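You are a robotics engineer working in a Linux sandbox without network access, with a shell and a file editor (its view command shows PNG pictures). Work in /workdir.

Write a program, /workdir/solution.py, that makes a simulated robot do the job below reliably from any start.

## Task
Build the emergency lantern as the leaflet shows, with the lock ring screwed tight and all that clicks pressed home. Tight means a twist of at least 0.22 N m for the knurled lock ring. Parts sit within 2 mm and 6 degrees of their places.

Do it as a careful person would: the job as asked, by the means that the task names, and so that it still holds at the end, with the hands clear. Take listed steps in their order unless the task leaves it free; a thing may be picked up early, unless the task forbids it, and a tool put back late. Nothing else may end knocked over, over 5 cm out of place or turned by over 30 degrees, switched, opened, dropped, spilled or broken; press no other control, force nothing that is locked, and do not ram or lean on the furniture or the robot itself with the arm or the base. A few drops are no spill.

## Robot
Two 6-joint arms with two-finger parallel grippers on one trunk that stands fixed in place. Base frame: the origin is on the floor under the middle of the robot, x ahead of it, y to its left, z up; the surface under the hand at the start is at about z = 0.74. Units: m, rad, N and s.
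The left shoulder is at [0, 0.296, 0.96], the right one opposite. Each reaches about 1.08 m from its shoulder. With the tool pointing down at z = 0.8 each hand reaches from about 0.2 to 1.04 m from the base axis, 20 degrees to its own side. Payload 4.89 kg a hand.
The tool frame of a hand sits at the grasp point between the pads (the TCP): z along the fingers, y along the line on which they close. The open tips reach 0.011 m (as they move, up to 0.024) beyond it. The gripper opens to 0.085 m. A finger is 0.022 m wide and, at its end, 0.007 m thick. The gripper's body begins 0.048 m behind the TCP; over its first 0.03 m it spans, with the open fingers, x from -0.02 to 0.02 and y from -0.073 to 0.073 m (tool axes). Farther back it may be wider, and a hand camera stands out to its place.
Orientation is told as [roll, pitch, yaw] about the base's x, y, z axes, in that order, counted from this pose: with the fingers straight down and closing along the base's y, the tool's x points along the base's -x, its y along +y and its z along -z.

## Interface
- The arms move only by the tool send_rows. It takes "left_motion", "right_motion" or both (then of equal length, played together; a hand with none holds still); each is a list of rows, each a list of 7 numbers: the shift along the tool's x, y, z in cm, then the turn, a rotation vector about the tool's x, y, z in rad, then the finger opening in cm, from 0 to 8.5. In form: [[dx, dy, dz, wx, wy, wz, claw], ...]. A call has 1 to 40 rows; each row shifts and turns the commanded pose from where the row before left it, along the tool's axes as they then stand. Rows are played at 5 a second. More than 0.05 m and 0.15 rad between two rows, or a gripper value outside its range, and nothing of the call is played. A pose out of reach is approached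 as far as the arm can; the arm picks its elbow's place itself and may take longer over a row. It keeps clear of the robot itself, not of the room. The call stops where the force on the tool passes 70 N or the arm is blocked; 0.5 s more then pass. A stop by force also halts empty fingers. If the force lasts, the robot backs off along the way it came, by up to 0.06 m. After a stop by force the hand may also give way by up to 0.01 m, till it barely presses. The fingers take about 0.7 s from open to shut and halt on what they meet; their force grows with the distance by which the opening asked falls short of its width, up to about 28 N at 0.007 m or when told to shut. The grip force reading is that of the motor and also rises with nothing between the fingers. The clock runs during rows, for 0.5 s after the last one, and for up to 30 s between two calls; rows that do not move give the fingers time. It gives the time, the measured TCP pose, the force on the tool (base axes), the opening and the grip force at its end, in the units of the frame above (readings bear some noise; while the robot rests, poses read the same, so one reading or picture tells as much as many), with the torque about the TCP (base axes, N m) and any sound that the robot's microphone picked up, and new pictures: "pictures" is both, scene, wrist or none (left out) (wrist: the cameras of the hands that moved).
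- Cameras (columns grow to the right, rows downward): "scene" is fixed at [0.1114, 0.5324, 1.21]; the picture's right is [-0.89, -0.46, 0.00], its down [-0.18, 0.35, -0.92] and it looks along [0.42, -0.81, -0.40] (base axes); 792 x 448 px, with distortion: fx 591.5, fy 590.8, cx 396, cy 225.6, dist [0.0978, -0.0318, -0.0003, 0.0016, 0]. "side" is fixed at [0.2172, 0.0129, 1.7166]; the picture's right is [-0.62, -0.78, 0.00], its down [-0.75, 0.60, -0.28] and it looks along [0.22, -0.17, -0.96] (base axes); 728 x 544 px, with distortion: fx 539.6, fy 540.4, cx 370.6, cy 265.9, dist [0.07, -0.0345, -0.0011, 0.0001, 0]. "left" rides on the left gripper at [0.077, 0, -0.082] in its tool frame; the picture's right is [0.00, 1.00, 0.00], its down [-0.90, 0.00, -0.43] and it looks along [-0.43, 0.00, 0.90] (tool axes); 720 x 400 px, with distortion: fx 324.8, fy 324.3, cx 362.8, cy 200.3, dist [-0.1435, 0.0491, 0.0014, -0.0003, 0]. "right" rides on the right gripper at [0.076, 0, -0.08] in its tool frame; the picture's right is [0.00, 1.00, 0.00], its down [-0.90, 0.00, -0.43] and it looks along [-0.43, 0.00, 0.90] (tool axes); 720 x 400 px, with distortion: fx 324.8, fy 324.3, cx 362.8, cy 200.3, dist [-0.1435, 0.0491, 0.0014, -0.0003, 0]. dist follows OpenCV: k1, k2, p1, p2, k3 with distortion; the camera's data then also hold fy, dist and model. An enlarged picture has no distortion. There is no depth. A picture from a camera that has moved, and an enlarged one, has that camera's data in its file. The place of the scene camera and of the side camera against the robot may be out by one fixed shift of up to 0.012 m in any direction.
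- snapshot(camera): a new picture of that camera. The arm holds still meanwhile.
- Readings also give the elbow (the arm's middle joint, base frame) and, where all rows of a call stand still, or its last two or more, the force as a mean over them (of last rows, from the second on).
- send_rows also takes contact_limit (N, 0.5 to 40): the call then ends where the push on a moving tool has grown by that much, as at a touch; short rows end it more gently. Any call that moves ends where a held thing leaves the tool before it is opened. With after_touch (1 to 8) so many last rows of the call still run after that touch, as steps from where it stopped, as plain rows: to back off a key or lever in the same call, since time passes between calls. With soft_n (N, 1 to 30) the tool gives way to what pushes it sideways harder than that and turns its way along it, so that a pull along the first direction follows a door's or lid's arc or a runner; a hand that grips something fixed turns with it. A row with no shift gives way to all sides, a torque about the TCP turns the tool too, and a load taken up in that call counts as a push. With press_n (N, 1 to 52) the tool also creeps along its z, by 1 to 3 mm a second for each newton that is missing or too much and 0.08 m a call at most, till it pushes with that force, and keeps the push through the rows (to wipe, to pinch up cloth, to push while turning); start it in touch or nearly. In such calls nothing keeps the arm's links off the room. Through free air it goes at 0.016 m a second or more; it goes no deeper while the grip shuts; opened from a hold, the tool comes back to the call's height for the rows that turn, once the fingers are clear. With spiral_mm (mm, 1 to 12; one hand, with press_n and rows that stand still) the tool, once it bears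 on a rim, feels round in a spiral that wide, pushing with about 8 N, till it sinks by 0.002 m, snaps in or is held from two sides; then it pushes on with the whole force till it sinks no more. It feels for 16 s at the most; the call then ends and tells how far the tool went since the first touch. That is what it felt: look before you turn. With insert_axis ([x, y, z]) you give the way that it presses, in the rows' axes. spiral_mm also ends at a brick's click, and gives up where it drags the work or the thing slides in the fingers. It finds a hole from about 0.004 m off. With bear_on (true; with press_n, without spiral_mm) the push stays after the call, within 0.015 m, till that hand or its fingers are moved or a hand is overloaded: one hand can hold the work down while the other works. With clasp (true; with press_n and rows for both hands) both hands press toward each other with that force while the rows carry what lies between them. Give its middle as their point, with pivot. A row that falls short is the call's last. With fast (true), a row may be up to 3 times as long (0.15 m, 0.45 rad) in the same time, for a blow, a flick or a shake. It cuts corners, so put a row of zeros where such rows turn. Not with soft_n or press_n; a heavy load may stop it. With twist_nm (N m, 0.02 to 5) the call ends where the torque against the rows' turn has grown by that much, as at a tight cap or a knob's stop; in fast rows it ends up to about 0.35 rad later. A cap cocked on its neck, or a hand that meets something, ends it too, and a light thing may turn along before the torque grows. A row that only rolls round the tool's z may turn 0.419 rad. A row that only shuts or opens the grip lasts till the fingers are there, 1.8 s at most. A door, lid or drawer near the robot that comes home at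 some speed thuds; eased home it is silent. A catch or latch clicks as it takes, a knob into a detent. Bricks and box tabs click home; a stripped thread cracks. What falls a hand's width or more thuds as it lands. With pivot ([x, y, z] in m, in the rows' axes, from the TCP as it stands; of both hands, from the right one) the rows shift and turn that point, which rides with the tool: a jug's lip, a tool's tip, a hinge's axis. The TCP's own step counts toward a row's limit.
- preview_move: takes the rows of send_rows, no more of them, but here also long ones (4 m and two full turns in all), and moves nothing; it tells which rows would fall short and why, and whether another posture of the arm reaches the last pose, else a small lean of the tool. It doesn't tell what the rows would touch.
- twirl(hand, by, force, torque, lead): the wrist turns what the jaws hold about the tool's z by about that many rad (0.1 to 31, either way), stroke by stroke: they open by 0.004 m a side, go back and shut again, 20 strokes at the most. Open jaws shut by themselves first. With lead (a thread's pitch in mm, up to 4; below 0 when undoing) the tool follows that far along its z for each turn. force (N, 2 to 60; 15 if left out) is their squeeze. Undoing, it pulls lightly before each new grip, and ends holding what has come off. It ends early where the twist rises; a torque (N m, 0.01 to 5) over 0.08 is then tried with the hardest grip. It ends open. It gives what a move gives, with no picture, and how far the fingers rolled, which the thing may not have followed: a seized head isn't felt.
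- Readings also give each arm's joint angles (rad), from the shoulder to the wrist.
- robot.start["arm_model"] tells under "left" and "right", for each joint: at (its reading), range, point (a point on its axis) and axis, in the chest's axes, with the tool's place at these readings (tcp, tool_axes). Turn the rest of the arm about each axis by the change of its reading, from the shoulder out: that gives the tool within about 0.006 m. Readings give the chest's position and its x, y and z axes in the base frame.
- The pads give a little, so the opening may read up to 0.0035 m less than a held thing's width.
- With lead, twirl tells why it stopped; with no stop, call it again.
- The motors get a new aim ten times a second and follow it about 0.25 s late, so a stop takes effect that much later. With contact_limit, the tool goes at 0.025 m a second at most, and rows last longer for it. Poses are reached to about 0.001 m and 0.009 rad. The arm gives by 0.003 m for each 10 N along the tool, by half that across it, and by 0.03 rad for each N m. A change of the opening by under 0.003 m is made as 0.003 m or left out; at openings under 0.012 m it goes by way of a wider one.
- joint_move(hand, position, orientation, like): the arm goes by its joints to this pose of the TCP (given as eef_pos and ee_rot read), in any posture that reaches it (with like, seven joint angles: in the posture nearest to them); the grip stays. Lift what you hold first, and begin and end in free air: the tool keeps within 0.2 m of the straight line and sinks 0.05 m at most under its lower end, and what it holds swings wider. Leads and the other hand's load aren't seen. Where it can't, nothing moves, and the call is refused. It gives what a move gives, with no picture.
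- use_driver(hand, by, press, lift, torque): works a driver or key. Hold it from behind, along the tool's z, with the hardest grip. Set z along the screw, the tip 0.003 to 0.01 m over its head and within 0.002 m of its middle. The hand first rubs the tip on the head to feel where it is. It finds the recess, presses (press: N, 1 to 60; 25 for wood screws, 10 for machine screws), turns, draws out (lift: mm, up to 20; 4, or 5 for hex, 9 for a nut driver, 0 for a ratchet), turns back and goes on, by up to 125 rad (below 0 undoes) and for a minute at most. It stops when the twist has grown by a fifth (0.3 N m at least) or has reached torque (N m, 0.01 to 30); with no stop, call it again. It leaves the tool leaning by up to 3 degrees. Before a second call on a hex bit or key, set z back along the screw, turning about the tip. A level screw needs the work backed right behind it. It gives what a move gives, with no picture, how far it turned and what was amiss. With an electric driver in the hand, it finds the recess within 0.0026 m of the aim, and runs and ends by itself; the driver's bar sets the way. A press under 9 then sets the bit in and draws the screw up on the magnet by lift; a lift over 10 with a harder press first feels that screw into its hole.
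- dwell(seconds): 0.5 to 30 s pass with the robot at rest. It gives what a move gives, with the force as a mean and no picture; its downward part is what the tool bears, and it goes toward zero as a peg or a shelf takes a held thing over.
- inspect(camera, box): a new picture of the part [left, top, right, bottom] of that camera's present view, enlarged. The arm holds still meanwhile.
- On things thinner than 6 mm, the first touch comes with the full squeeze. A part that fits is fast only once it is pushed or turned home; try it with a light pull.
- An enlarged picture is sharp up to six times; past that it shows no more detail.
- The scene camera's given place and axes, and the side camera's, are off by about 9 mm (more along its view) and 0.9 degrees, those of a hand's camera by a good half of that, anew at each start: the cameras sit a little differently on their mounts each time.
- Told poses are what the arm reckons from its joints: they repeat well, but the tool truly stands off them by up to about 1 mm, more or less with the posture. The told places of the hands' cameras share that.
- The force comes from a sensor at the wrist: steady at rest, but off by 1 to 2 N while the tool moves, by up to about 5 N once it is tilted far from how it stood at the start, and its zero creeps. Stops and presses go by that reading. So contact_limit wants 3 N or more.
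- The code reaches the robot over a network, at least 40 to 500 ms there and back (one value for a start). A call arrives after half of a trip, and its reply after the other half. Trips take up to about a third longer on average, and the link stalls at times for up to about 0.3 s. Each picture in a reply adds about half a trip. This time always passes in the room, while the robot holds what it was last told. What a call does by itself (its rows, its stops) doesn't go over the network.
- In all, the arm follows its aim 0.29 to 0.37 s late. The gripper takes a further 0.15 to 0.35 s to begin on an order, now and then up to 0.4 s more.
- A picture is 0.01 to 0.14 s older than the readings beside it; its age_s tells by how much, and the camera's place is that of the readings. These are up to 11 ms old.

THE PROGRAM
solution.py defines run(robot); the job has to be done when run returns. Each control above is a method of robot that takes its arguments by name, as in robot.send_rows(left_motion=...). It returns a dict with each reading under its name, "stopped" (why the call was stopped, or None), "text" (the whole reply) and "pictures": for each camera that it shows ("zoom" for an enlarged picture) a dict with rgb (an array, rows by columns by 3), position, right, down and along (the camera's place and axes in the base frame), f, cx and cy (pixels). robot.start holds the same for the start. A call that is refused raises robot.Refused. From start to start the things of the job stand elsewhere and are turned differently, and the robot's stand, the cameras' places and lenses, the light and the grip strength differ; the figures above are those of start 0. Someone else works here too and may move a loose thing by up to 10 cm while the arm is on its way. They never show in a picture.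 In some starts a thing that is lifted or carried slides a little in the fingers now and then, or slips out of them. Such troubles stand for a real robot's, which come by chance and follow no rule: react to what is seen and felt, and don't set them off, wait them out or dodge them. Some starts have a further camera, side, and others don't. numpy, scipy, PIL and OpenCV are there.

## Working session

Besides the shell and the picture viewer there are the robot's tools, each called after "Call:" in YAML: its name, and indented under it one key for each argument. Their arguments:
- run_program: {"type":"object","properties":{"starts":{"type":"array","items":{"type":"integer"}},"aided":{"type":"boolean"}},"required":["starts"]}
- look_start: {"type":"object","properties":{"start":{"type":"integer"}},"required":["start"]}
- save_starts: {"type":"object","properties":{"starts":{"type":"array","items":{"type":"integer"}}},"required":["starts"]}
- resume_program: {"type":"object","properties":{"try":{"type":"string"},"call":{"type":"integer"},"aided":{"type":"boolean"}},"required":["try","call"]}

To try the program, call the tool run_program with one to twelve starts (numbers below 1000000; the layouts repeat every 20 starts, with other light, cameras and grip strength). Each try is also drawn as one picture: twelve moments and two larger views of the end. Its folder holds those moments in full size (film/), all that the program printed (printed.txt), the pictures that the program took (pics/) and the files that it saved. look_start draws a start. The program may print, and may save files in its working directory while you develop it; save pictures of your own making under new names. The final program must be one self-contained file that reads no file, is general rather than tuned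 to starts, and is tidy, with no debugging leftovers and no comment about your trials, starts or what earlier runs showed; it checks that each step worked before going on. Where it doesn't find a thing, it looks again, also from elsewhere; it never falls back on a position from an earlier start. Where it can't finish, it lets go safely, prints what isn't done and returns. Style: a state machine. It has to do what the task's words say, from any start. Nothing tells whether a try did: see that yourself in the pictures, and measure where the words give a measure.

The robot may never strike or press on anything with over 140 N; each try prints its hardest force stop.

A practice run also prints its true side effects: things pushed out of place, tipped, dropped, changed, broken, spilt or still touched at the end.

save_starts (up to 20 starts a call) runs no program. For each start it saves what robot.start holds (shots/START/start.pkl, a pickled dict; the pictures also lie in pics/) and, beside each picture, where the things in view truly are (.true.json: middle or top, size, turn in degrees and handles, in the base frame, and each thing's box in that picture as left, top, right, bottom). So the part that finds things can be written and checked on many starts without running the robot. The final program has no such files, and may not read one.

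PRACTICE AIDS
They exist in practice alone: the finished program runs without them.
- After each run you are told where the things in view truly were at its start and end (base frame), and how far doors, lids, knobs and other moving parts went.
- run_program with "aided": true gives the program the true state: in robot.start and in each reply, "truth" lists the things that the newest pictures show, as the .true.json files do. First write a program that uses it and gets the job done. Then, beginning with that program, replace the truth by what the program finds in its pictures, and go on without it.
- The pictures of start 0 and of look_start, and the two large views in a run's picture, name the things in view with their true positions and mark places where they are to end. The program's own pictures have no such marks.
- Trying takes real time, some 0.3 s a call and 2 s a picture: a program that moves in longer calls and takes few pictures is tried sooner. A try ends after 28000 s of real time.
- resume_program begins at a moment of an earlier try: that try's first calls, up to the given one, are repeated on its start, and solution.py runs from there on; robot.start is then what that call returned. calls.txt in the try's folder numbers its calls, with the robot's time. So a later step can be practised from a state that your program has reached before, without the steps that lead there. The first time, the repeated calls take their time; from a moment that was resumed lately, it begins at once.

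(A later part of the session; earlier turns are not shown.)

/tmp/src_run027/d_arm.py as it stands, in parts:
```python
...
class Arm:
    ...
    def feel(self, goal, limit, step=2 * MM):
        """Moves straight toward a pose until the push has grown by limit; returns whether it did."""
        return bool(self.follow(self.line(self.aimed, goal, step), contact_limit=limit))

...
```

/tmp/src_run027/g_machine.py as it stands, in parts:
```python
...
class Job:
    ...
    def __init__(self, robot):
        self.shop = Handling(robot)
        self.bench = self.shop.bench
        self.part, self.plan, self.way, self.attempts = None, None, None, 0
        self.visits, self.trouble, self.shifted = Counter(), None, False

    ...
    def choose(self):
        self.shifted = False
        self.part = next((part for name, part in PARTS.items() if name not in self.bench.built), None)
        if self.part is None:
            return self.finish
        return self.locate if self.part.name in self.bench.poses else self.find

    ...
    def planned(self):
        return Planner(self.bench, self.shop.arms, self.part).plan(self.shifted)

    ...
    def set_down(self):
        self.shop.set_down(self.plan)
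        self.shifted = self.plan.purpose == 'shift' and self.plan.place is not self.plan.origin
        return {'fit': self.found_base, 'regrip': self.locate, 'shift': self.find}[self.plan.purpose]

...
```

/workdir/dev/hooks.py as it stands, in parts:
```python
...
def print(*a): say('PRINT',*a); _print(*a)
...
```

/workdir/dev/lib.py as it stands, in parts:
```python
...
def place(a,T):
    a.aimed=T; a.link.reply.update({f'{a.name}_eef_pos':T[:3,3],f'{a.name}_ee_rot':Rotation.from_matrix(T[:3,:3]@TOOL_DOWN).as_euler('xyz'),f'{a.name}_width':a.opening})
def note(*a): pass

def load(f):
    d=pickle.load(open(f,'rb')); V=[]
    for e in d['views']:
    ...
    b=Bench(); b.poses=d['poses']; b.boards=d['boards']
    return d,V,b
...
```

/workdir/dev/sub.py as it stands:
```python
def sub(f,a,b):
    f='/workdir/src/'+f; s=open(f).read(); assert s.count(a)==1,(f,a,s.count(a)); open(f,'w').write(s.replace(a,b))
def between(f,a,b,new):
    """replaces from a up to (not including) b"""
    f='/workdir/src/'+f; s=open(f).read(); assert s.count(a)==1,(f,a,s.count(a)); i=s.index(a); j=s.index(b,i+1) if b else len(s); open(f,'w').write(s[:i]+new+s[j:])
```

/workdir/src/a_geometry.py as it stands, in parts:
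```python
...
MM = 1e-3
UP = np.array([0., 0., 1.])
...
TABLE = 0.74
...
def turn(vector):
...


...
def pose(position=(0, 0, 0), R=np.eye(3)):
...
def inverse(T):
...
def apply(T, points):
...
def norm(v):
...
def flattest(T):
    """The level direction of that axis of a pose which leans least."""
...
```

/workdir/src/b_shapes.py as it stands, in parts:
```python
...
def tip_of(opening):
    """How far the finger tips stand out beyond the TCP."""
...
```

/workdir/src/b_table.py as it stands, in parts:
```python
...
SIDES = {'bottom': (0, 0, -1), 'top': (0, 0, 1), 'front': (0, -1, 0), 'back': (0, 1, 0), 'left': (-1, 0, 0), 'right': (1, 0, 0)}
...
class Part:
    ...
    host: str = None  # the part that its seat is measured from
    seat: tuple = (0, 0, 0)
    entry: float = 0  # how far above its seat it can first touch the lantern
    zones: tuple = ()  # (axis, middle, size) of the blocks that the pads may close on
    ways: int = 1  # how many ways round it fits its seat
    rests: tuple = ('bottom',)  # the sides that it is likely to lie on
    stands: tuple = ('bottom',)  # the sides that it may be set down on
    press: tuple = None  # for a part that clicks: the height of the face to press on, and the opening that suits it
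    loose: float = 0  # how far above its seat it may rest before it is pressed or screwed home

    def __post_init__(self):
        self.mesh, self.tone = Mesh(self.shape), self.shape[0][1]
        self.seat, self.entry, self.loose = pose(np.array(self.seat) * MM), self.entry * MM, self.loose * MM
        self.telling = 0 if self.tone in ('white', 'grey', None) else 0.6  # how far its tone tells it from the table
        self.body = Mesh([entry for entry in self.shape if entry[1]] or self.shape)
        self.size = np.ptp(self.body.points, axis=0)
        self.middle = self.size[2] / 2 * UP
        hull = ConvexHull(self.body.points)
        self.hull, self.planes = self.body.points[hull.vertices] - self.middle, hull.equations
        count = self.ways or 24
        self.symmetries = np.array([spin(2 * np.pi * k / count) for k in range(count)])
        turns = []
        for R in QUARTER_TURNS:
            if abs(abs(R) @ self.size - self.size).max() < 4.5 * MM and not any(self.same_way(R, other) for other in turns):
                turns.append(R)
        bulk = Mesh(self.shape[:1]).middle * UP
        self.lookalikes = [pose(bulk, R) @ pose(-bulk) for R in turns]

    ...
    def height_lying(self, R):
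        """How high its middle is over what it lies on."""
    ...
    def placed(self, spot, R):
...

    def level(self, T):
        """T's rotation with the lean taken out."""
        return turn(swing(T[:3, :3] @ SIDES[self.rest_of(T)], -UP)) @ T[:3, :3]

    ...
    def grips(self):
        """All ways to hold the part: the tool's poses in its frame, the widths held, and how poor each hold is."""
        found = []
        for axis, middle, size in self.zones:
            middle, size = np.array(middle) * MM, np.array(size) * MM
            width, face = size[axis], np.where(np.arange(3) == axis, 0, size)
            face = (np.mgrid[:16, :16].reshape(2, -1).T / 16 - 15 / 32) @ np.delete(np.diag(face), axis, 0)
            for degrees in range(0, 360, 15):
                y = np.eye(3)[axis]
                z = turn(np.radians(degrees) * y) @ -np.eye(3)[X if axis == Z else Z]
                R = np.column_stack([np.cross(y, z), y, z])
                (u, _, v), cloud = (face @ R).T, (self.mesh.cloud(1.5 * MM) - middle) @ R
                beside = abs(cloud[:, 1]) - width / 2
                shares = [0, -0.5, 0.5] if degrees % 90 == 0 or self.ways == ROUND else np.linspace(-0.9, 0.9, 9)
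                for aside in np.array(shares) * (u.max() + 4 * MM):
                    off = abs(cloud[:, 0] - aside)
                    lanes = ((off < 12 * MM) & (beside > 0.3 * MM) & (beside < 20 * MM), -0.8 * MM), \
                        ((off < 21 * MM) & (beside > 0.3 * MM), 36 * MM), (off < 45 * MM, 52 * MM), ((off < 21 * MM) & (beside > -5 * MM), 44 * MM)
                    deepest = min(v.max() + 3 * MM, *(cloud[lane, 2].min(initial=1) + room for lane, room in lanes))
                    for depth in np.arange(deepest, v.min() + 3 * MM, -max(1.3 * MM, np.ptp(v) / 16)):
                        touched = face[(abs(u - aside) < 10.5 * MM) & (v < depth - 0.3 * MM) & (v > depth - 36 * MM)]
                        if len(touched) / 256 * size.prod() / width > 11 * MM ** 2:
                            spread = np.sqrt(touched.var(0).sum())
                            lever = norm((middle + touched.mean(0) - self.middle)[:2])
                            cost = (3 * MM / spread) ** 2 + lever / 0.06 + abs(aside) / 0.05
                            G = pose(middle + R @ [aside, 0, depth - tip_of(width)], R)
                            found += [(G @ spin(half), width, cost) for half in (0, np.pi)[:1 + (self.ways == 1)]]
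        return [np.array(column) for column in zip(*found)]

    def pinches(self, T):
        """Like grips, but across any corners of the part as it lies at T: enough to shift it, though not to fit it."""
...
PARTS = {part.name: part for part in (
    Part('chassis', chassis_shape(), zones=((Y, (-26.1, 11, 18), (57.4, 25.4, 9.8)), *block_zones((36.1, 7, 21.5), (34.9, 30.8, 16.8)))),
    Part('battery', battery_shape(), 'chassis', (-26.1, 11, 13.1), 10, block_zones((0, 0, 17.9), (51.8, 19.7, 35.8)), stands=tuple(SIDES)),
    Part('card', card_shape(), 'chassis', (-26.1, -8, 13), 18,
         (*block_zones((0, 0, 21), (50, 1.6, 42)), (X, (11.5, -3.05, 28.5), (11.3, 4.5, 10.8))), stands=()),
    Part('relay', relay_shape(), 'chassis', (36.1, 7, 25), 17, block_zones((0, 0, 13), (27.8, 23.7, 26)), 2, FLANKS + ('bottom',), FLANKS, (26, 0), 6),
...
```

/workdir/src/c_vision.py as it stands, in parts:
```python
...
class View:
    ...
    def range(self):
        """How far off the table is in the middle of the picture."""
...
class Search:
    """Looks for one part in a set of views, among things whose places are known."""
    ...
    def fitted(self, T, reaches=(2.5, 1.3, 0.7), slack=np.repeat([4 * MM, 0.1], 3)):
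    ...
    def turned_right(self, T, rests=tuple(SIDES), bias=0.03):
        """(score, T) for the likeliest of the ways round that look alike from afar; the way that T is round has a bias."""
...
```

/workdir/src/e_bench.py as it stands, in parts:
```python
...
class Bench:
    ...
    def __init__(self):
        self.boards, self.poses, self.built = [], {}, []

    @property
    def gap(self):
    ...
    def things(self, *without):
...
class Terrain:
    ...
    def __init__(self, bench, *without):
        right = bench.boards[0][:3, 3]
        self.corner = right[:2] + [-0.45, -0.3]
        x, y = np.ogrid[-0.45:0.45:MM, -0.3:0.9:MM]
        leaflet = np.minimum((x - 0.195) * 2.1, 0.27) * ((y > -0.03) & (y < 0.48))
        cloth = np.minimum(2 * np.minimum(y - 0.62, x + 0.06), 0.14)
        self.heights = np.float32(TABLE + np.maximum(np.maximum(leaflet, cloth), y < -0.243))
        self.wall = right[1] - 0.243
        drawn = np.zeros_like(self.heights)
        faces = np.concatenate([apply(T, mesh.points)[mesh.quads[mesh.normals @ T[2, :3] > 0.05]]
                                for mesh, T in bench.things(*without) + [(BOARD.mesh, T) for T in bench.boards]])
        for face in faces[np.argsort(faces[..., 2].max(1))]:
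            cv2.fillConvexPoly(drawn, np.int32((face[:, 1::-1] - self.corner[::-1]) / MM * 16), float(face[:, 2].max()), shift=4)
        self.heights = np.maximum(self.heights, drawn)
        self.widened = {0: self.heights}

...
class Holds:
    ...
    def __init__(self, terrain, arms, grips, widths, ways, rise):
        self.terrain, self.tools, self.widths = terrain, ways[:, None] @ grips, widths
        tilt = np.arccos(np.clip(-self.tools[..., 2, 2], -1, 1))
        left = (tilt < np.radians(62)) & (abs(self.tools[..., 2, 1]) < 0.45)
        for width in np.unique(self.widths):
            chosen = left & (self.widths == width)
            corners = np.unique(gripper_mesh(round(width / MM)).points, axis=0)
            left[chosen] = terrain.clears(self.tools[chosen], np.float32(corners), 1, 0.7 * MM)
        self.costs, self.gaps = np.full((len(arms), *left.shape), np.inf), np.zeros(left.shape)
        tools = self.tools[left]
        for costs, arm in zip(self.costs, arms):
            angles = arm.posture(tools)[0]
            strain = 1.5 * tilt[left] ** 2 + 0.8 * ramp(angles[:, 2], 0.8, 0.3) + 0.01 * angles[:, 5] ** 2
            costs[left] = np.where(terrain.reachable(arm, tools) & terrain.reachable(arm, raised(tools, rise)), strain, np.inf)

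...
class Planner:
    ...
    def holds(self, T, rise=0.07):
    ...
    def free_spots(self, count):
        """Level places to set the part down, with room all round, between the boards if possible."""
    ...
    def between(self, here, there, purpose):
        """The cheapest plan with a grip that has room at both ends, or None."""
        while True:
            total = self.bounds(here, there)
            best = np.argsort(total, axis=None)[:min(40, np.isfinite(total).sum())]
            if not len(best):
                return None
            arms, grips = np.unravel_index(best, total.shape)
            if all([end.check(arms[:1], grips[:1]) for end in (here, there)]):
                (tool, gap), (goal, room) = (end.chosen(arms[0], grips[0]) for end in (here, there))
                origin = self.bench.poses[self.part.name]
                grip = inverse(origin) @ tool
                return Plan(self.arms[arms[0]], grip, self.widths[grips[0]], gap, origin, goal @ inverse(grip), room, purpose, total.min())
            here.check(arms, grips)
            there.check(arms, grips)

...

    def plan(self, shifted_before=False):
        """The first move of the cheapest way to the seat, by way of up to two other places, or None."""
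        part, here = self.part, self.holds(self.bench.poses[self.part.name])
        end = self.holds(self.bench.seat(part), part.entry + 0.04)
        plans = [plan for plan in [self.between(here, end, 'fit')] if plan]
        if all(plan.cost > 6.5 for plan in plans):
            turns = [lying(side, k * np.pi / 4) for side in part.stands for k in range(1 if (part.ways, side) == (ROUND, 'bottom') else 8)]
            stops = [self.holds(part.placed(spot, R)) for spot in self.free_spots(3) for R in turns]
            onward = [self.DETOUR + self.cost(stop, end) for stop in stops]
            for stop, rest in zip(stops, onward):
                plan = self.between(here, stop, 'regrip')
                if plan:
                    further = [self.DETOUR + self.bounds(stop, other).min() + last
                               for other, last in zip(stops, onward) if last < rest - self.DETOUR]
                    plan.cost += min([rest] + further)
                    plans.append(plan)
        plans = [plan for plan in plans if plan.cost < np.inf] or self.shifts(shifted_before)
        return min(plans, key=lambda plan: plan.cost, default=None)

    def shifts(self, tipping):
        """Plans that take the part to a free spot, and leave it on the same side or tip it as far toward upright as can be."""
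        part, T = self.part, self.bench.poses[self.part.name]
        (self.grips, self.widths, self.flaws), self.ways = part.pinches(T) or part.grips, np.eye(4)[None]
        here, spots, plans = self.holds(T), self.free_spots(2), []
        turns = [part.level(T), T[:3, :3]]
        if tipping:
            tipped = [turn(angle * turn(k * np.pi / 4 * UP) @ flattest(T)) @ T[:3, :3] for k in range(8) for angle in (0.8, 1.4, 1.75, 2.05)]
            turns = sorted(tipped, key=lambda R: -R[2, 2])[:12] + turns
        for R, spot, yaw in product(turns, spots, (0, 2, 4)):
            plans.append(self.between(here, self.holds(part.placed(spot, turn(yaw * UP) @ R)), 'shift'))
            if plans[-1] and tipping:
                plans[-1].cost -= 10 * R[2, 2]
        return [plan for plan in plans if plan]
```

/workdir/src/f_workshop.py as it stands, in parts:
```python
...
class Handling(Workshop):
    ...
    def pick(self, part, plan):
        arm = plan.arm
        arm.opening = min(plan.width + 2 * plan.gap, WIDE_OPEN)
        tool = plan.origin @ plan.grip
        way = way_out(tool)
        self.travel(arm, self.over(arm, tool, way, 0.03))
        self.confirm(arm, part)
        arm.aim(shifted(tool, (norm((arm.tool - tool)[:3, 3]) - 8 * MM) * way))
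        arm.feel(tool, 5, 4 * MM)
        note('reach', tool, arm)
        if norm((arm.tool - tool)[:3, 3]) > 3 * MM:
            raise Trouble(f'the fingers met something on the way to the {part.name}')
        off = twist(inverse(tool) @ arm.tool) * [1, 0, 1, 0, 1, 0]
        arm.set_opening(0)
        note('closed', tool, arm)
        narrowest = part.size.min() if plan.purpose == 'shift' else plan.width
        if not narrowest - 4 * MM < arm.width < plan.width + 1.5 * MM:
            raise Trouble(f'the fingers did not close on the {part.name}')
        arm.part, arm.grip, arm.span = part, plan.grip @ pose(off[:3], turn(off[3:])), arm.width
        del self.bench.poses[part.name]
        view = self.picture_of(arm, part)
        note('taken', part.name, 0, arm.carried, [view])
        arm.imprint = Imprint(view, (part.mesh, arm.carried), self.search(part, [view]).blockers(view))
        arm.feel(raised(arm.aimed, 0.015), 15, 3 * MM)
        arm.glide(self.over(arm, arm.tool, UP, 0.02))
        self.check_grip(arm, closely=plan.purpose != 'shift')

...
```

```bash
cd /workdir; cat > /tmp/e4.py <<'EOF'
exec(open('/workdir/dev/sub.py').read())
F='b_table.py'
sub(F,"size.prod() / width > 11 * MM ** 2:","size.prod() / width > self.least_hold * MM ** 2:")
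sub(F,"""before it is pressed or screwed home
""","""before it is pressed or screwed home
    gap: float = 7  # how far the pads may stand off it before they close
    least_hold: float = 20  # the least area under a pad
""")
sub(F,"""        self.seat, self.entry, self.loose = pose(np.array(self.seat) * MM), self.entry * MM, self.loose * MM
""","""        self.seat, self.entry, self.loose, self.gap = pose(np.array(self.seat) * MM), self.entry * MM, self.loose * MM, self.gap * MM
""")
between(F,"                    lanes = ((off < 12 * MM)","                    deepest =","""                    finger, wide = (off < 12 * MM) & (beside > 0.3 * MM), off < 21 * MM
                    lanes = ((finger & (beside < self.gap + 8 * MM), -0.8 * MM), (finger & (beside < self.gap + 15 * MM), 5 * MM),
                             (wide & (beside > 0.3 * MM), 36 * MM), (wide & (beside > -5 * MM), 44 * MM), (off < 45 * MM, 52 * MM))
""")
sub(F,"(11.3, 4.5, 10.8))), stands=()),","(11.3, 4.5, 10.8))), stands=('back',), gap=3.4, least_hold=8),")
sub(F,"""    def level(self, T):""","""    def steadiness(self, R):
        \"\"\"How nearly it lies on a side that it may be set down on.\"\"\"
        return max(-R[2] @ SIDES[side] for side in self.stands)

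    def level(self, T):""")
F='e_bench.py'
sub(F,"""                grip = inverse(origin) @ tool
""","""                grip, gap, room = inverse(origin) @ tool, min(gap, self.part.gap), min(room, self.part.gap)
""")
sub(F,"def plan(self, shifted_before=False):","def plan(self):")
sub(F,"or self.shifts(shifted_before)","or self.shifts()")
between(F,"    def shifts(self, tipping):",None,'''    def shifts(self):
        """Plans that take the part to a free spot, and tip it as far as can be toward a side that it may lie on."""
        part, T = self.part, self.bench.poses[self.part.name]
        (self.grips, self.widths, self.flaws), self.ways = part.pinches(T) or part.grips, np.eye(4)[None]
        here, spots = self.holds(T), self.free_spots(2)
        tipped = [turn(angle * turn(k * np.pi / 4 * UP) @ flattest(T)) @ T[:3, :3] for k in range(8) for angle in (0.8, 1.4, 1.75, 2.05)]
        for R in sorted([part.level(T), T[:3, :3], *tipped], key=part.steadiness, reverse=True) if np.isfinite(here.bounds).any() else ():
            plans = [self.between(here, self.holds(part.placed(spot, turn(yaw * UP) @ R)), 'shift') for spot in spots for yaw in (0, 2, 4)]
            if any(plans):
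                return [plan for plan in plans if plan]
        return []
''')
F='g_machine.py'
sub(F,"self.visits, self.trouble, self.shifted = Counter(), None, False","self.visits, self.trouble = Counter(), None")
sub(F,"        self.shifted = False\n","")
sub(F,".plan(self.shifted)",".plan()")
sub(F,"        self.shifted = self.plan.purpose == 'shift' and self.plan.place is not self.plan.origin\n","")
EOF
python3 /tmp/e4.py; sed -i 's/\.plan(sh)/.plan()/; s/if sh and pl.purpose==.shift.: txt.*/if pl.purpose=="shift":\n                txt+=f" st{p.steadiness(pl.place[:3,:3]):.2f}"; side=max(p.stands,key=lambda s:-pl.place[2,:3]@SIDES[s]) if p.steadiness(pl.place[:3,:3])>.3 else p.rest_of(pl.place); b.poses[n]=p.placed(pl.place[:3,3]*[1,1,0]+TABLE*UP,turn(swing(pl.place[:3,:3]@SIDES[side],-UP))@pl.place[:3,:3])/' /tmp/t30.py; for s in 100 103; do timeout 250 python3 /tmp/t30.py $s chassis card shell deck fuse | cut -c1-420; done
```

```text
chassis 7s [0.0. 1.] r#3w58t60/57 st0.46 r1w25t0/0 | [-0. -0.8  0.6] l#4w54t60/57 st0.27 r3w31t45/45 | [-0.  1.   0.3] r#3w42t60/57 st0.13 r#2w58t38/43 st0.99 l1w25t0/0 | [0.  0. -1.] r1w25t0/0
card 2s [-0.-1.  0.] r#6w50t60/57 st0.47 NONE | [-0. 1.  0.] r5w11t30/60
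shell 5s [-0.-1.  0.] l*8w58t45/45 r2w58t60/30 | [-1.-0. -0.] l2w58t60/30 | [1.0. 0.] r2w58t60/30 | [0.  0. -1.] r0w58t0/0 | [-0.-0.  1.] l*8w58t30/60 r2w58t60/30 | [0.1. 0.] l*8w58t45/45 r2w58t60/30
deck 2s [0.1 -0.   1. ] r#4w58t60/57 st0.54 r1w14t15/15 | [-1. -0.   0.1] r4w58t35/60 | [1.  -0.   0.1] r3w34t50/45 | [0.  0. -1.] l0w58t0/0
fuse 4s [0.1. 0.] r3w9t30/60 | [1.0. 0.] r*7w29t0/0 r4w29t60/30 | [0.0. 1.] r*10w29t60/30 r4w29t60/30
chassis 6s [0.0. 1.] r#3w58t60/57 st0.46 r1w25t0/0 | [-0. -0.8  0.6] r#4w54t60/57 st0.27 r3w31t45/45 | [-0.  1.   0.3] r#3w42t60/57 st0.13 r3w31t45/45 | [0.  0. -1.] l1w25t0/0
card 2s [-0.-1.  0.] r#6w42t60/57 st0.44 NONE | [-0. 1.  0.] r5w11t30/60
shell 6s [-0.-1.  0.] r*8w58t45/45 r2w58t60/30 | [-1.-0. -0.] l2w58t60/30 | [1.0. 0.] r2w58t60/30 | [0.  0. -1.] l0w58t0/0 | [-0.-0.  1.] r*8w58t30/60 r2w58t60/30 | [0.1. 0.] r*8w58t45/45 r2w58t60/30
deck 3s [0.1 -0.   1. ] r#2w58t30/50 st-0.08 l3w34t45/45 | [-1. -0.   0.1] r4w58t35/60 | [1.  -0.   0.1] l3w34t50/45 | [0.  0. -1.] r0w58t0/0
fuse 12s [0.1. 0.] r*11w34t60/30 l4w29t60/30 | [1.0. 0.] r*7w29t0/0 l4w29t60/30 | [0.0. 1.] r#2w30t38/43 st0.99 r#7w42t0/0 st1.00 r#7w42t0/0 st1.00 r#7w42t0/0 st1.00/workdir/src/b_table.py:121: RuntimeWarning: divide by zero encountered in scalar divide
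  cost = (3 * MM / spread) ** 2 + lever / 0.06 + abs(aside) / 0.05
/workdir/src/b_table.py:121: RuntimeWarning: divide by zero encountered in scalar divide
  cost = (3 * MM / spread) ** 2 + lever / 0.06 + abs(aside) / 0.05
```

```bash
cd /workdir; python3 - <<'EOF'
exec(open('/workdir/dev/sub.py').read())
sub('b_table.py',"spread = np.sqrt(touched.var(0).sum())","spread = max(np.sqrt(touched.var(0).sum()), MM)")
s=open('/tmp/t30.py').read()
s=s.replace("p.placed(pl.place[:3,3]*[1,1,0]+TABLE*UP,","p.placed(apply(pl.place,p.middle)-p.height_lying(pl.place[:3,:3])*UP,")
open('/tmp/t30.py','w').write(s)
EOF
for s in 100 103 105 108 111 117; do timeout 250 python3 /tmp/t30.py $s card deck fuse | cut -c1-420; done
```

```text
card 3s [-0.-1.  0.] r#5w42t60/57 st0.44 l*11w11t15/15 r5w11t30/60 | [-0. 1.  0.] r5w11t30/60
deck 3s [0.1 -0.   1. ] r#5w58t60/57 st0.54 r0w58t0/0 | [-1. -0.   0.1] r4w58t35/60 | [1.  -0.   0.1] r3w34t35/60 | [0.  0. -1.] l0w58t0/0
fuse 4s [0.1. 0.] r3w9t30/60 | [1.0. 0.] l*7w29t0/0 r4w29t60/30 | [0.0. 1.] r*10w29t60/30 r4w29t60/30
card 3s [-0.-1.  0.] l#6w50t60/57 st0.47 l*10w11t0/0 r5w11t30/60 | [-0. 1.  0.] r5w11t30/60
deck 4s [0.1 -0.   1. ] l#3w58t60/57 st0.54 l0w58t0/0 | [-1. -0.   0.1] r4w58t35/60 | [1.  -0.   0.1] r*6w34t50/45 l0w58t0/0 | [0.  0. -1.] r0w58t0/0
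fuse 3s [0.1. 0.] l3w9t30/60 | [1.0. 0.] l4w29t45/45 | [0.0. 1.] r*10w29t60/30 l4w29t45/45
card 3s [-0.-1.  0.] l#5w42t60/57 st0.48 r6w11t30/60 | [-0. 1.  0.] r5w11t30/60
deck 3s [0.1 -0.   1. ] r#2w58t38/43 st-0.08 l3w34t45/45 | [-1. -0.   0.1] l4w58t35/60 | [1.  -0.   0.1] r3w34t50/45 | [0.  0. -1.] r0w58t0/0
fuse 4s [0.1. 0.] l3w9t30/60 | [1.0. 0.] r*7w29t0/0 r4w29t60/30 | [0.0. 1.] r*11w29t30/60 l4w29t45/45
card 4s [-0.-1.  0.] r#4w42t45/55 st0.20 r#2w42t23/58 st0.99 r5w11t30/60 | [-0. 1.  0.] r5w11t30/60
deck 3s [0.1 -0.   1. ] r#2w58t30/50 st-0.08 l3w34t45/45 | [-1. -0.   0.1] r3w34t50/45 | [1.  -0.   0.1] r3w34t50/45 | [0.  0. -1.] r0w58t0/0
fuse 6s [0.1. 0.] r3w9t45/45 | [1.0. 0.] r*7w29t0/0 r4w29t60/30 | [0.0. 1.] r#2w30t30/50 st0.99 r*7w29t0/0 r4w29t60/30
card 3s [-0.-1.  0.] r#5w42t60/57 st0.44 l*10w11t0/0 r5w11t30/60 | [-0. 1.  0.] r5w11t30/60
deck 2s [0.1 -0.   1. ] l#2w58t30/50 st-0.08 r3w34t45/45 | [-1. -0.   0.1] r3w34t50/45 | [1.  -0.   0.1] r3w34t50/45 | [0.  0. -1.] r0w58t0/0
fuse 4s [0.1. 0.] r4w9t30/60 | [1.0. 0.] r*7w29t0/0 r4w29t60/30 | [0.0. 1.] r*10w29t60/30 r4w29t60/30
card 3s [-0.-1.  0.] r#7w50t45/55 st0.18 r#3w50t30/50 st0.99 r*10w11t0/0 r5w11t30/60 | [-0. 1.  0.] r5w11t30/60
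deck 2s [0.1 -0.   1. ] r#2w58t22/58 st-0.08 r3w34t45/45 | [-1. -0.   0.1] r3w34t50/45 | [1.  -0.   0.1] l3w34t50/45 | [0.  0. -1.] r0w58t0/0
fuse 4s [0.1. 0.] r4w9t30/60 | [1.0. 0.] r*7w29t0/0 r4w29t60/30 | [0.0. 1.] r*10w29t60/30 r4w29t60/30
```

```bash
cd /workdir; cat > /tmp/t53.py <<'EOF'
exec(open('/workdir/dev/lib.py').read())
p=PARTS['card']; G,W,C=p.grips; print(len(G))
for g,w,c in zip(G[::2],W[::2],C[::2]):
    if abs(w-.0113)<1e-4 and g[1,2]>0 and g[2,2]<.1:
        tip=apply(g,[[s*.011,0,tip_of(w)] for s in(-1,1)])*1000
        print(f'{np.degrees(np.arccos(-g[2,2])):.0f}',f'{c:.1f}',tip[np.argmax(tip[:,1])].round(1))
EOF
python3 /tmp/t53.py | head -50
```

```text
6128
60 3.0 [11.5 -1.5 30.5]
60 3.7 [11.5 -1.7 33.1]
90 1.1 [11.5 -1.6 22. ]
```

```bash
cd /workdir; cat > /tmp/e5.py <<'EOF'
exec(open('/workdir/dev/sub.py').read())
sub('b_table.py',"least_hold=8","least_hold=6")
F='e_bench.py'
sub(F,"here, spots = self.holds(T), self.free_spots(2)","here, spots = self.holds(T), self.free_spots(3)")
sub(F,"for spot in spots for yaw in (0, 2, 4)]","for spot in spots for yaw in range(6)]")
sub(F,"        self.boards, self.poses, self.built = [], {}, []\n","        self.boards, self.poses, self.built = [], {}, []\n        self.snags = []  # poses at which a hand has failed to take hold\n")
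sub(F,"        self.wall = right[1] - 0.243\n","        self.wall, self.snags = right[1] - 0.243, bench.snags\n")
sub(F,"""        tools = self.tools[left]
        for costs""","""        tools = self.tools[left]
        snagged = sum(3. * ((norm((tools - T)[:, :3, 3]) < 0.012) & (abs((tools * T)[:, :3, 1:3].sum(1)).min(1) > 0.95)) for T in terrain.snags)
        for costs""")
sub(F,"strain = 1.5 * tilt[left] ** 2 +","strain = snagged + 1.5 * tilt[left] ** 2 +")
F='f_workshop.py'
sub(F,"""        arm.feel(tool, 5, 4 * MM)
        note('reach', tool, arm)
""","""        self.bench.snags.append(tool)
        arm.feel(tool, 5, 4 * MM)
        note('reach', tool, arm)
""")
sub(F,"""        del self.bench.poses[part.name]
        view""","""        del self.bench.poses[part.name], self.bench.snags[-1]
        view""")
EOF
python3 /tmp/e5.py; python3 /tmp/t53.py | head; (for s in 100 103 105 108 111 117; do timeout 250 python3 /tmp/t30.py $s card deck chassis| cut -c1-320; done > /tmp/o30.txt &) ; timeout 500 python3 /tmp/t11.py $(seq 100 119) | cut -c1-620; cat /tmp/o30.txt
```

```text
6196
45 5.7 [11.5 -2.  31.4]
60 3.0 [11.5 -1.5 30.5]
60 3.7 [11.5 -1.7 33.1]
90 1.1 [11.5 -1.6 22. ]
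{'chassis': 1394, 'battery': 9912, 'card': 6196, 'relay': 5760, 'shell': 3204, 'rocker': 5840, 'jack': 6896, 'deck': 3782, 'diode': 780, 'reflector': 780, 'dome': 481, 'ring': 584, 'fuse': 7364, 'knob': 644, 'handle': 1628} 3.448599100112915
100 chas:l 0.7 w25 g7 t1/0; batt:l 0.2 w20 g7 t11/0; card:r 0.9 w50 g3 t14/15; rela:l 3.3 w28 g7 t59/30; shel:l 0.1 w58 g7 t0/0; rock:r 0.6 w7 g7 t1/0; jack:r 0.6 w7 g7 t0/0; deck:r 0.9 w14 g7 t0/0; diod:r 1.6 w34 g7 t0/0; refl:r 0.4 w36 g7 t1/0; dome:r 0.4 w43 g7 t1/0; ring:r 2.2 w58 g7 t21/30; fuse:r* 8.7 w34 g2 t15/15; knob:r 2.4 w18 g7 t2/0; hand:r 0.3 w14 g7 t0/0; 4s
101 chas:l 0.7 w25 g7 t0/0; batt:l 0.2 w20 g7 t0/0; card:r 1.0 w50 g3 t17/15; rela:r 2.8 w28 g7 t51/45; shel:r 0.1 w58 g7 t1/0; rock:l 0.6 w7 g7 t1/0; jack:l 0.6 w7 g7 t0/0; deck:r 0.9 w14 g7 t0/0; diod:r 1.6 w34 g7 t1/0; refl:r 0.4 w36 g7 t0/0; dome:r 0.4 w43 g7 t0/0; ring:r 2.1 w58 g7 t21/30; fuse:r* 9.1 w29 g4 t29/30; knob:r 2.3 w18 g7 t1/0; hand:r 0.3 w14 g7 t0/0; 3s
102 chas:r 0.7 w25 g7 t2/0; batt:r 0.2 w20 g7 t1/0; card:r 0.9 w50 g3 t10/15; rela:l 2.5 w28 g7 t43/45; shel:r 0.1 w58 g7 t0/0; rock:l 0.6 w7 g7 t3/0; jack:r 0.6 w7 g7 t3/0; deck:r 1.0 w14 g7 t0/0; diod:r 1.6 w34 g7 t2/0; refl:r 0.6 w36 g7 t17/0; dome:r 0.6 w43 g7 t15/15; ring:r 1.2 w58 g7 t0/0; fuse:r* 8.4 w29 g7 t24/30; knob:r 2.2 w18 g7 t29/30; hand:r 0.3 w14 g7 t0/0; 3s
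103 chas:l 0.7 w25 g7 t1/0; batt:l 0.1 w20 g7 t2/0; card:r 1.0 w50 g3 t17/15; rela:r* 5.8 w28 g7 t3/15; shel:l 0.1 w58 g7 t1/0; rock:r 0.6 w7 g7 t0/0; jack:l 0.6 w7 g7 t0/0; deck:r 1.0 w14 g7 t1/0; diod:r* 5.7 w34 g7 t12/30; refl:r 0.5 w36 g7 t1/0; dome:r 0.4 w43 g7 t0/0; ring:r 1.5 w58 g7 t8/15; fuse:r* 6.9 w29 g7 t1/0; knob:r 2.3 w18 g7 t29/30; hand:r 0.3 w14 g7 t1/0; 6s
104 chas:r 0.7 w25 g7 t1/0; batt:r 0.2 w20 g7 t1/0; card:r 0.9 w50 g3 t13/15; rela:r 6.2 w28 g2 t49/60; shel:r 0.1 w58 g7 t0/0; rock:l 0.6 w7 g7 t2/0; jack:l 0.6 w7 g7 t0/0; deck:r 1.0 w14 g7 t0/0; diod:r 1.7 w34 g7 t10/0; refl:r 0.4 w36 g7 t1/0; dome:r 0.4 w43 g7 t0/0; ring:r 1.8 w58 g7 t15/15; fuse:r* 7.7 w29 g7 t10/15; knob:r# 0.9 w18 g7 t8/7; hand:r 0.3 w14 g7 t0/0; 6s
105 chas:l 0.7 w25 g7 t4/0; batt:l 0.2 w20 g7 t0/0; card:r 1.0 w50 g3 t17/15; rela:l 3.0 w28 g7 t55/45; shel:r 0.1 w58 g7 t0/0; rock:l 0.6 w7 g7 t2/0; jack:r 0.6 w7 g7 t1/0; deck:r 0.9 w14 g7 t1/0; diod:r 1.7 w34 g7 t7/0; refl:l 0.4 w36 g7 t1/0; dome:r 0.9 w43 g7 t17/30; ring:r 1.5 w58 g7 t1/0; fuse:r* 8.6 w29 g7 t25/30; knob:r 2.2 w18 g7 t29/30; hand:r 0.3 w14 g7 t0/0; 3s
106 chas:r 0.7 w25 g7 t3/0; batt:l 0.1 w20 g7 t1/0; card:r 0.9 w50 g3 t14/15; rela:r 3.3 w28 g2 t45/30; shel:l 0.1 w58 g7 t0/0; rock:r 0.6 w7 g7 t1/0; jack:l 0.6 w7 g7 t2/0; deck:r 0.9 w14 g7 t0/0; diod:r 1.7 w34 g7 t7/0; refl:r 0.5 w36 g7 t1/0; dome:r 0.4 w43 g7 t0/0; ring:r 2.2 w58 g7 t23/30; fuse:r* 7.5 w29 g7 t16/15; knob:r 3.5 w18 g2 t22/15; hand:r 0.3 w14 g7 t0/0; 3s
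107 chas:r 0.8 w25 g7 t1/0; batt:l 0.2 w20 g7 t1/0; card:r 0.9 w50 g3 t13/15; rela:r 2.9 w28 g7 t33/60; shel:l 0.5 w58 g7 t9/0; rock:l 0.6 w7 g7 t1/0; jack:l 0.6 w7 g7 t0/0; deck:r 0.9 w14 g7 t0/0; diod:r 1.7 w34 g7 t14/0; refl:r 0.5 w36 g7 t2/0; dome:r 0.4 w43 g7 t1/0; ring:r 2.2 w58 g7 t22/30; fuse:r* 9.2 w29 g4 t28/30; knob:r 1.8 w18 g7 t1/0; hand:r 0.3 w14 g7 t0/0; 3s
108 chas:l 0.7 w25 g7 t3/0; batt:r 0.1 w20 g7 t0/0; card:r 1.0 w50 g3 t17/15; rela:r 2.9 w28 g7 t53/45; shel:r 0.1 w58 g7 t0/0; rock:r 0.6 w7 g7 t1/0; jack:l 0.6 w7 g7 t0/0; deck:r 0.9 w14 g7 t0/0; diod:r 1.6 w34 g7 t3/0; refl:r 0.4 w36 g7 t1/0; dome:r 0.4 w43 g7 t0/0; ring:r 2.2 w58 g7 t23/30; fuse:r# 6.7 w44 g4 t15/16; knob:r 1.8 w18 g7 t2/0; hand:r 0.3 w14 g7 t0/0; 4s
109 chas:r 0.7 w25 g7 t2/0; batt:r 0.2 w20 g7 t0/0; card:r 0.9 w50 g3 t14/15; rela:l 2.9 w28 g7 t54/45; shel:l 0.1 w58 g7 t6/0; rock:l 0.6 w7 g7 t1/0; jack:l 0.6 w7 g7 t1/0; deck:r 0.9 w14 g7 t1/0; diod:r 1.6 w34 g7 t6/0; refl:r 0.7 w36 g7 t14/15; dome:r 0.4 w43 g7 t1/0; ring:r 1.9 w58 g7 t15/15; fuse:r* 6.9 w29 g7 t2/0; knob:r 2.2 w18 g7 t29/30; hand:r 0.3 w14 g7 t0/0; 3s
110 chas:r 0.7 w25 g7 t1/0; batt:l 0.1 w20 g7 t1/0; card:r 0.9 w50 g3 t13/15; rela:r 2.5 w28 g7 t44/45; shel:r 0.1 w58 g7 t0/0; rock:r 0.6 w7 g7 t0/0; jack:r 0.6 w7 g7 t0/0; deck:r 0.9 w14 g7 t0/0; diod:r 1.6 w34 g7 t1/0; refl:l 0.5 w36 g7 t13/0; dome:r 0.4 w43 g7 t0/0; ring:r 2.2 w58 g7 t22/30; fuse:r 5.0 w29 g2 t46/45; knob:r 1.9 w18 g7 t3/0; hand:r 0.3 w14 g7 t0/0; 2s
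111 chas:r 0.7 w25 g7 t0/0; batt:r 0.1 w20 g7 t0/0; card:r 1.0 w50 g3 t17/15; rela:l* 5.7 w28 g7 t10/0; shel:l 0.1 w58 g7 t0/0; rock:r 0.6 w7 g7 t0/0; jack:r* 6.8 w31 g4 t26/60; deck:r 0.9 w14 g7 t1/0; diod:r 1.6 w34 g7 t1/0; refl:r 0.4 w36 g7 t1/0; dome:r 0.4 w43 g7 t0/0; ring:r 2.2 w58 g7 t22/30; fuse:r# 2.4 w36 g4 t15/14; knob:r 1.9 w18 g7 t2/0; hand:r 0.3 w14 g7 t0/0; 8s
112 chas:r 0.7 w25 g7 t7/0; batt:r 0.4 w20 g7 t14/15; card:r 1.0 w50 g3 t17/15; rela:r 3.1 w28 g7 t29/60; shel:l 0.3 w58 g7 t15/15; rock:l 0.7 w7 g7 t0/0; jack:l 1.6 w7 g7 t15/15; deck:r 0.9 w14 g7 t0/0; diod:r 1.6 w34 g7 t0/0; refl:r 0.4 w36 g7 t1/0; dome:r 0.4 w43 g7 t0/0; ring:r 2.1 w58 g7 t20/30; fuse:r# 2.8 w34 g7 t15/14; knob:r 1.8 w18 g7 t1/0; hand:r 0.5 w14 g7 t0/0; 4s
113 chas:l 0.7 w25 g7 t7/0; batt:r 0.2 w20 g7 t0/0; card:r 1.0 w50 g3 t17/15; rela:l 2.4 w28 g7 t44/45; shel:l 0.1 w58 g7 t0/0; rock:l 0.6 w7 g7 t0/0; jack:r 0.6 w7 g7 t0/0; deck:r 0.9 w14 g7 t0/0; diod:r 1.6 w34 g7 t1/0; refl:l 0.5 w36 g7 t2/0; dome:r 0.4 w43 g7 t0/0; ring:r 2.1 w58 g7 t19/30; fuse:r# 4.5 w44 g2 t22/23; knob:r 2.0 w18 g7 t2/0; hand:r 0.3 w14 g7 t1/0; 5s
114 chas:r 0.7 w25 g7 t1/0; batt:r 0.2 w20 g7 t13/0; card:r 1.0 w50 g3 t17/15; rela:l 3.3 w28 g7 t45/45; shel:r 0.1 w58 g7 t6/0; rock:r* 6.0 w31 g7 t45/45; jack:l 0.6 w7 g7 t0/0; deck:r 1.0 w14 g7 t1/0; diod:r 1.6 w34 g7 t2/0; refl:r 0.6 w36 g7 t14/0; dome:r 0.4 w43 g7 t1/0; ring:r 1.5 w58 g7 t0/0; fuse:r 0.4 w29 g7 t1/0; knob:r 2.2 w18 g7 t28/30; hand:r 0.3 w14 g7 t1/0; 3s
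115 chas:r 0.7 w25 g7 t0/0; batt:l 0.2 w20 g7 t0/0; card:r 1.0 w50 g3 t13/15; rela:r 2.8 w28 g7 t31/60; shel:l 0.1 w58 g7 t0/0; rock:r 0.6 w7 g7 t0/0; jack:r 0.6 w7 g7 t4/0; deck:r 1.0 w14 g7 t0/0; diod:r 2.3 w34 g7 t6/15; refl:r 0.5 w36 g7 t12/0; dome:r 0.4 w43 g7 t0/0; ring:r 2.4 w58 g4 t12/15; fuse:r* 7.0 w29 g7 t2/0; knob:r 2.2 w18 g7 t29/30; hand:r 0.3 w14 g7 t0/0; 3s
116 chas:r 0.7 w25 g7 t1/0; batt:r 0.1 w20 g7 t1/0; card:r 0.9 w50 g3 t13/15; rela:r 2.7 w28 g7 t51/45; shel:l 0.1 w58 g7 t0/0; rock:l 0.6 w7 g7 t1/0; jack:l 0.6 w7 g7 t0/0; deck:r 0.9 w14 g7 t0/0; diod:r 1.6 w34 g7 t0/0; refl:l 0.5 w36 g7 t12/0; dome:r 0.4 w43 g7 t0/0; ring:r 2.2 w58 g7 t23/30; fuse:r* 7.7 w29 g7 t15/15; knob:r 2.4 w18 g7 t2/0; hand:r 0.3 w14 g7 t0/0; 3s
117 chas:r 0.9 w35 g7 t1/0; batt:r 0.2 w20 g7 t13/0; card:r 0.9 w50 g3 t13/15; rela:l 3.7 w28 g7 t44/45; shel:r 0.1 w58 g7 t0/0; rock:l 0.6 w7 g7 t1/0; jack:r 0.6 w7 g7 t0/0; deck:r 1.0 w14 g7 t0/0; diod:r 1.7 w34 g7 t7/0; refl:r 0.4 w36 g7 t1/0; dome:r 0.7 w43 g7 t7/15; ring:r 1.2 w58 g7 t1/0; fuse:r# 2.2 w44 g4 t8/9; knob:r 2.2 w18 g7 t28/30; hand:r 0.3 w14 g7 t0/0; 4s
118 chas:r 0.7 w25 g7 t3/0; batt:l 0.1 w20 g7 t1/0; card:r 1.0 w50 g3 t16/15; rela:r 3.1 w28 g7 t57/45; shel:l 0.2 w58 g7 t0/0; rock:r 0.6 w7 g7 t0/0; jack:r 0.6 w7 g7 t3/0; deck:r 0.9 w14 g7 t0/0; diod:r 1.7 w34 g7 t10/0; refl:r 0.6 w36 g7 t13/0; dome:r 0.6 w43 g7 t15/15; ring:r 1.8 w58 g7 t15/15; fuse:r 4.7 w29 g4 t47/45; knob:r 2.4 w18 g7 t1/0; hand:r 0.5 w14 g7 t0/0; 2s
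119 chas:r 0.7 w25 g7 t0/0; batt:l 0.2 w20 g7 t11/0; card:r 1.0 w50 g3 t17/15; rela:r 3.0 w28 g7 t54/45; shel:l 0.1 w58 g7 t0/0; rock:l 0.6 w7 g7 t2/0; jack:r 0.6 w7 g7 t14/0; deck:r 0.9 w14 g7 t1/0; diod:l 1.8 w34 g7 t18/0; refl:r 0.6 w36 g7 t14/0; dome:r 0.4 w43 g7 t1/0; ring:r 2.2 w58 g7 t22/30; fuse:r 0.4 w29 g7 t1/0; knob:r 2.4 w18 g7 t16/15; hand:r 0.3 w14 g7 t2/0; 2s
chassis 6s [0.0. 1.] r#3w58t60/57 st0.46 r1w25t0/0 | [-0. -0.8  0.6] l#4w54t60/57 st0.27 r3w31t45/45 | [-0.  1.   0.3] r#3w42t60/57 st0.13 r#2w58t38/43 st0.99 r1w25t0/0 | [0.  0. -1.] r1w25t0/0
card 2s [-0.-1.  0.] r#6w50t60/57 st0.47 l*10w11t0/0 r5w11t30/60 | [-0. 1.  0.] r5w11t30/60
deck 3s [0.1 -0.   1. ] r#2w58t30/50 st-0.08 r3w34t30/60 | [-1. -0.   0.1] r4w58t35/60 | [1.  -0.   0.1] r3w34t50/45 | [0.  0. -1.] r0w58t0/0
chassis 5s [0.0. 1.] r#3w58t60/57 st0.46 r1w25t0/0 | [-0. -0.8  0.6] r#4w54t60/57 st0.27 r3w31t45/45 | [-0.  1.   0.3] r#3w42t60/57 st0.13 r3w31t45/45 | [0.  0. -1.] l1w25t0/0
card 2s [-0.-1.  0.] r#6w42t60/57 st0.44 r5w11t30/60 | [-0. 1.  0.] r5w11t30/60
deck 3s [0.1 -0.   1. ] r#4w58t60/57 st0.54 r0w58t0/0 | [-1. -0.   0.1] l3w34t50/45 | [1.  -0.   0.1] r*6w34t50/45 l0w58t0/0 | [0.  0. -1.] l0w58t0/0
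chassis 5s [0.0. 1.] r#4w58t60/57 st0.46 l1w25t0/0 | [-0. -0.8  0.6] r#3w54t53/48 st0.10 r3w31t45/45 | [-0.  1.   0.3] l#3w42t60/57 st0.13 r3w31t45/45 | [0.  0. -1.] l1w25t0/0
card 1s [-0.-1.  0.] r#6w42t60/57 st0.48 r6w11t30/60 | [-0. 1.  0.] r5w11t30/60
deck 2s [0.1 -0.   1. ] r#3w58t45/55 st0.26 l3w34t45/45 | [-1. -0.   0.1] l4w58t35/60 | [1.  -0.   0.1] l3w34t50/45 | [0.  0. -1.] r0w58t0/0
chassis 5s [0.0. 1.] r#3w58t60/57 st0.46 r1w25t0/0 | [-0. -0.8  0.6] l#4w54t60/57 st0.27 r3w31t45/45 | [-0.  1.   0.3] l#3w42t60/57 st0.13 r3w31t45/45 | [0.  0. -1.] r1w25t0/0
card 3s [-0.-1.  0.] l#6w50t45/55 st0.18 r*17w11t45/45 r5w11t30/60 | [-0. 1.  0.] r5w11t30/60
deck 2s [0.1 -0.   1. ] l#2w58t30/50 st-0.08 l4w34t30/60 | [-1. -0.   0.1] r4w58t35/60 | [1.  -0.   0.1] l3w34t50/45 | [0.  0. -1.] r0w58t0/0
chassis 5s [0.0. 1.] r#3w58t60/57 st0.46 r1w25t0/0 | [-0. -0.8  0.6] r#3w54t53/48 st0.10 r3w31t45/45 | [-0.  1.   0.3] l#6w42t60/57 st0.13 l3w25t60/30 | [0.  0. -1.] l1w25t0/0
card 2s [-0.-1.  0.] r#4w42t45/55 st0.20 r5w2t45/45 | [-0. 1.  0.] r5w11t30/60
deck 2s [0.1 -0.   1. ] r#5w58t60/57 st0.38 l0w58t0/0 | [-1. -0.   0.1] r4w58t35/60 | [1.  -0.   0.1] r3w34t50/45 | [0.  0. -1.] r0w58t0/0
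chassis 7s [0.0. 1.] r#3w58t60/57 st0.46 r1w25t0/0 | [-0. -0.8  0.6] r#6w54t60/57 st0.27 r3w31t45/45 | [-0.  1.   0.3] r#3w42t60/57 st0.13 r#2w58t38/43 st0.99 r1w25t0/0 | [0.  0. -1.] r1w25t0/0
card 2s [-0.-1.  0.] l#4w42t45/55 st0.20 r5w2t45/45 | [-0. 1.  0.] r5w11t30/60
deck 2s [0.1 -0.   1. ] r#3w58t60/57 st0.54 r0w58t0/0 | [-1. -0.   0.1] r4w58t35/60 | [1.  -0.   0.1] r3w34t35/60 | [0.  0. -1.] r0w58t0/0
```

```bash
cd /workdir; grep -h -A1 "== pick card" runs/02[36]_start*/log.txt | grep plan | cut -c1-100 | head -5; cat > /tmp/t51.py <<'EOF'
exec(open('/workdir/dev/lib.py').read())
n,o=sys.argv[1:3]; v=[]
for f in sorted(glob.glob(f'/workdir/runs/02[67]_start*/v*_locate_{n}.pkl')):
    d,V,b=load(f)
    if d['T'] is None: continue
    S=Search(PARTS[n],V,b.things(n)); sc,T=S.fitted(d['T'])
    if sc<.4: continue
    S2=Search(PARTS[o],V,b.things(n,o)); s4,T2=S2.turned_right(T,bias=0)
    print(f'{sc:.2f}/{s4:.2f}',end=' ',flush=True)
EOF
(timeout 280 python3 /tmp/t51.py rocker jack > /tmp/o51.txt 2>&1 &); timeout 280 python3 /tmp/t51.py jack rocker; echo; sleep 5; cat /tmp/o51.txt
```

```text
[95] plan left fit cost 1.5 w 2 gap 7/4 tilt 15/15 grip [ 4.  -0.  63.5]
[98] plan left fit cost 2.0 w 2 gap 4/2 tilt 1/0 grip [13.7  0.  61. ]
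[101] plan left fit cost 1.5 w 2 gap 7/4 tilt 15/15 grip [ 4.   0.  63.5]
[95] plan left fit cost 1.5 w 2 gap 7/4 tilt 15/15 grip [ 4.  -0.  63.5]
[96] plan left fit cost 1.5 w 2 gap 7/4 tilt 15/15 grip [ 4.   0.  63.5]
0.77/0.45 0.72/0.43 0.77/0.50 0.60/0.53 0.60/0.52 0.66/0.51 0.75/0.52 0.72/0.41 0.74/0.45 0.75/0.49 0.68/0.44 0.82/0.46 0.66/0.57 0.76/0.44 0.74/0.45 0.71/0.43 0.78/0.41 0.70/0.42 0.72/0.51 0.63/0.57 0.63/0.44 0.64/0.46 0.67/0.56 0.69/0.41 0.72/0.49 0.54/0.43 0.67/0.58 0.74/0.47 0.77/0.45 0.65/0.57 0.68/0.60 0.72/0.49 0.65/0.41 0.50/0.39 0.43/0.34 0.79/0.39 0.62/0.56 0.61/0.35 
0.86/0.51 0.82/0.49 0.78/0.42 0.79/0.48 0.80/0.48 0.85/0.51 0.69/0.39 0.75/0.48 0.79/0.50 0.87/0.51 0.84/0.46 0.73/0.43 0.59/0.37 0.74/0.45 0.80/0.49 0.85/0.50 0.70/0.46 0.81/0.47 0.71/0.42 0.77/0.48 0.76/0.40 0.70/0.43 0.83/0.49 0.70/0.36 0.82/0.45 0.57/0.31 0.74/0.47 0.76/0.43 0.63/0.38 0.88/0.53 0.69/0.36 0.75/0.42 0.89/0.53 0.77/0.44 0.65/0.36 0.81/0.46 0.81/0.45 0.70/0.45 0.46/0.37 0.81/0.51 0.76/0.49 0.77/0.42 
```

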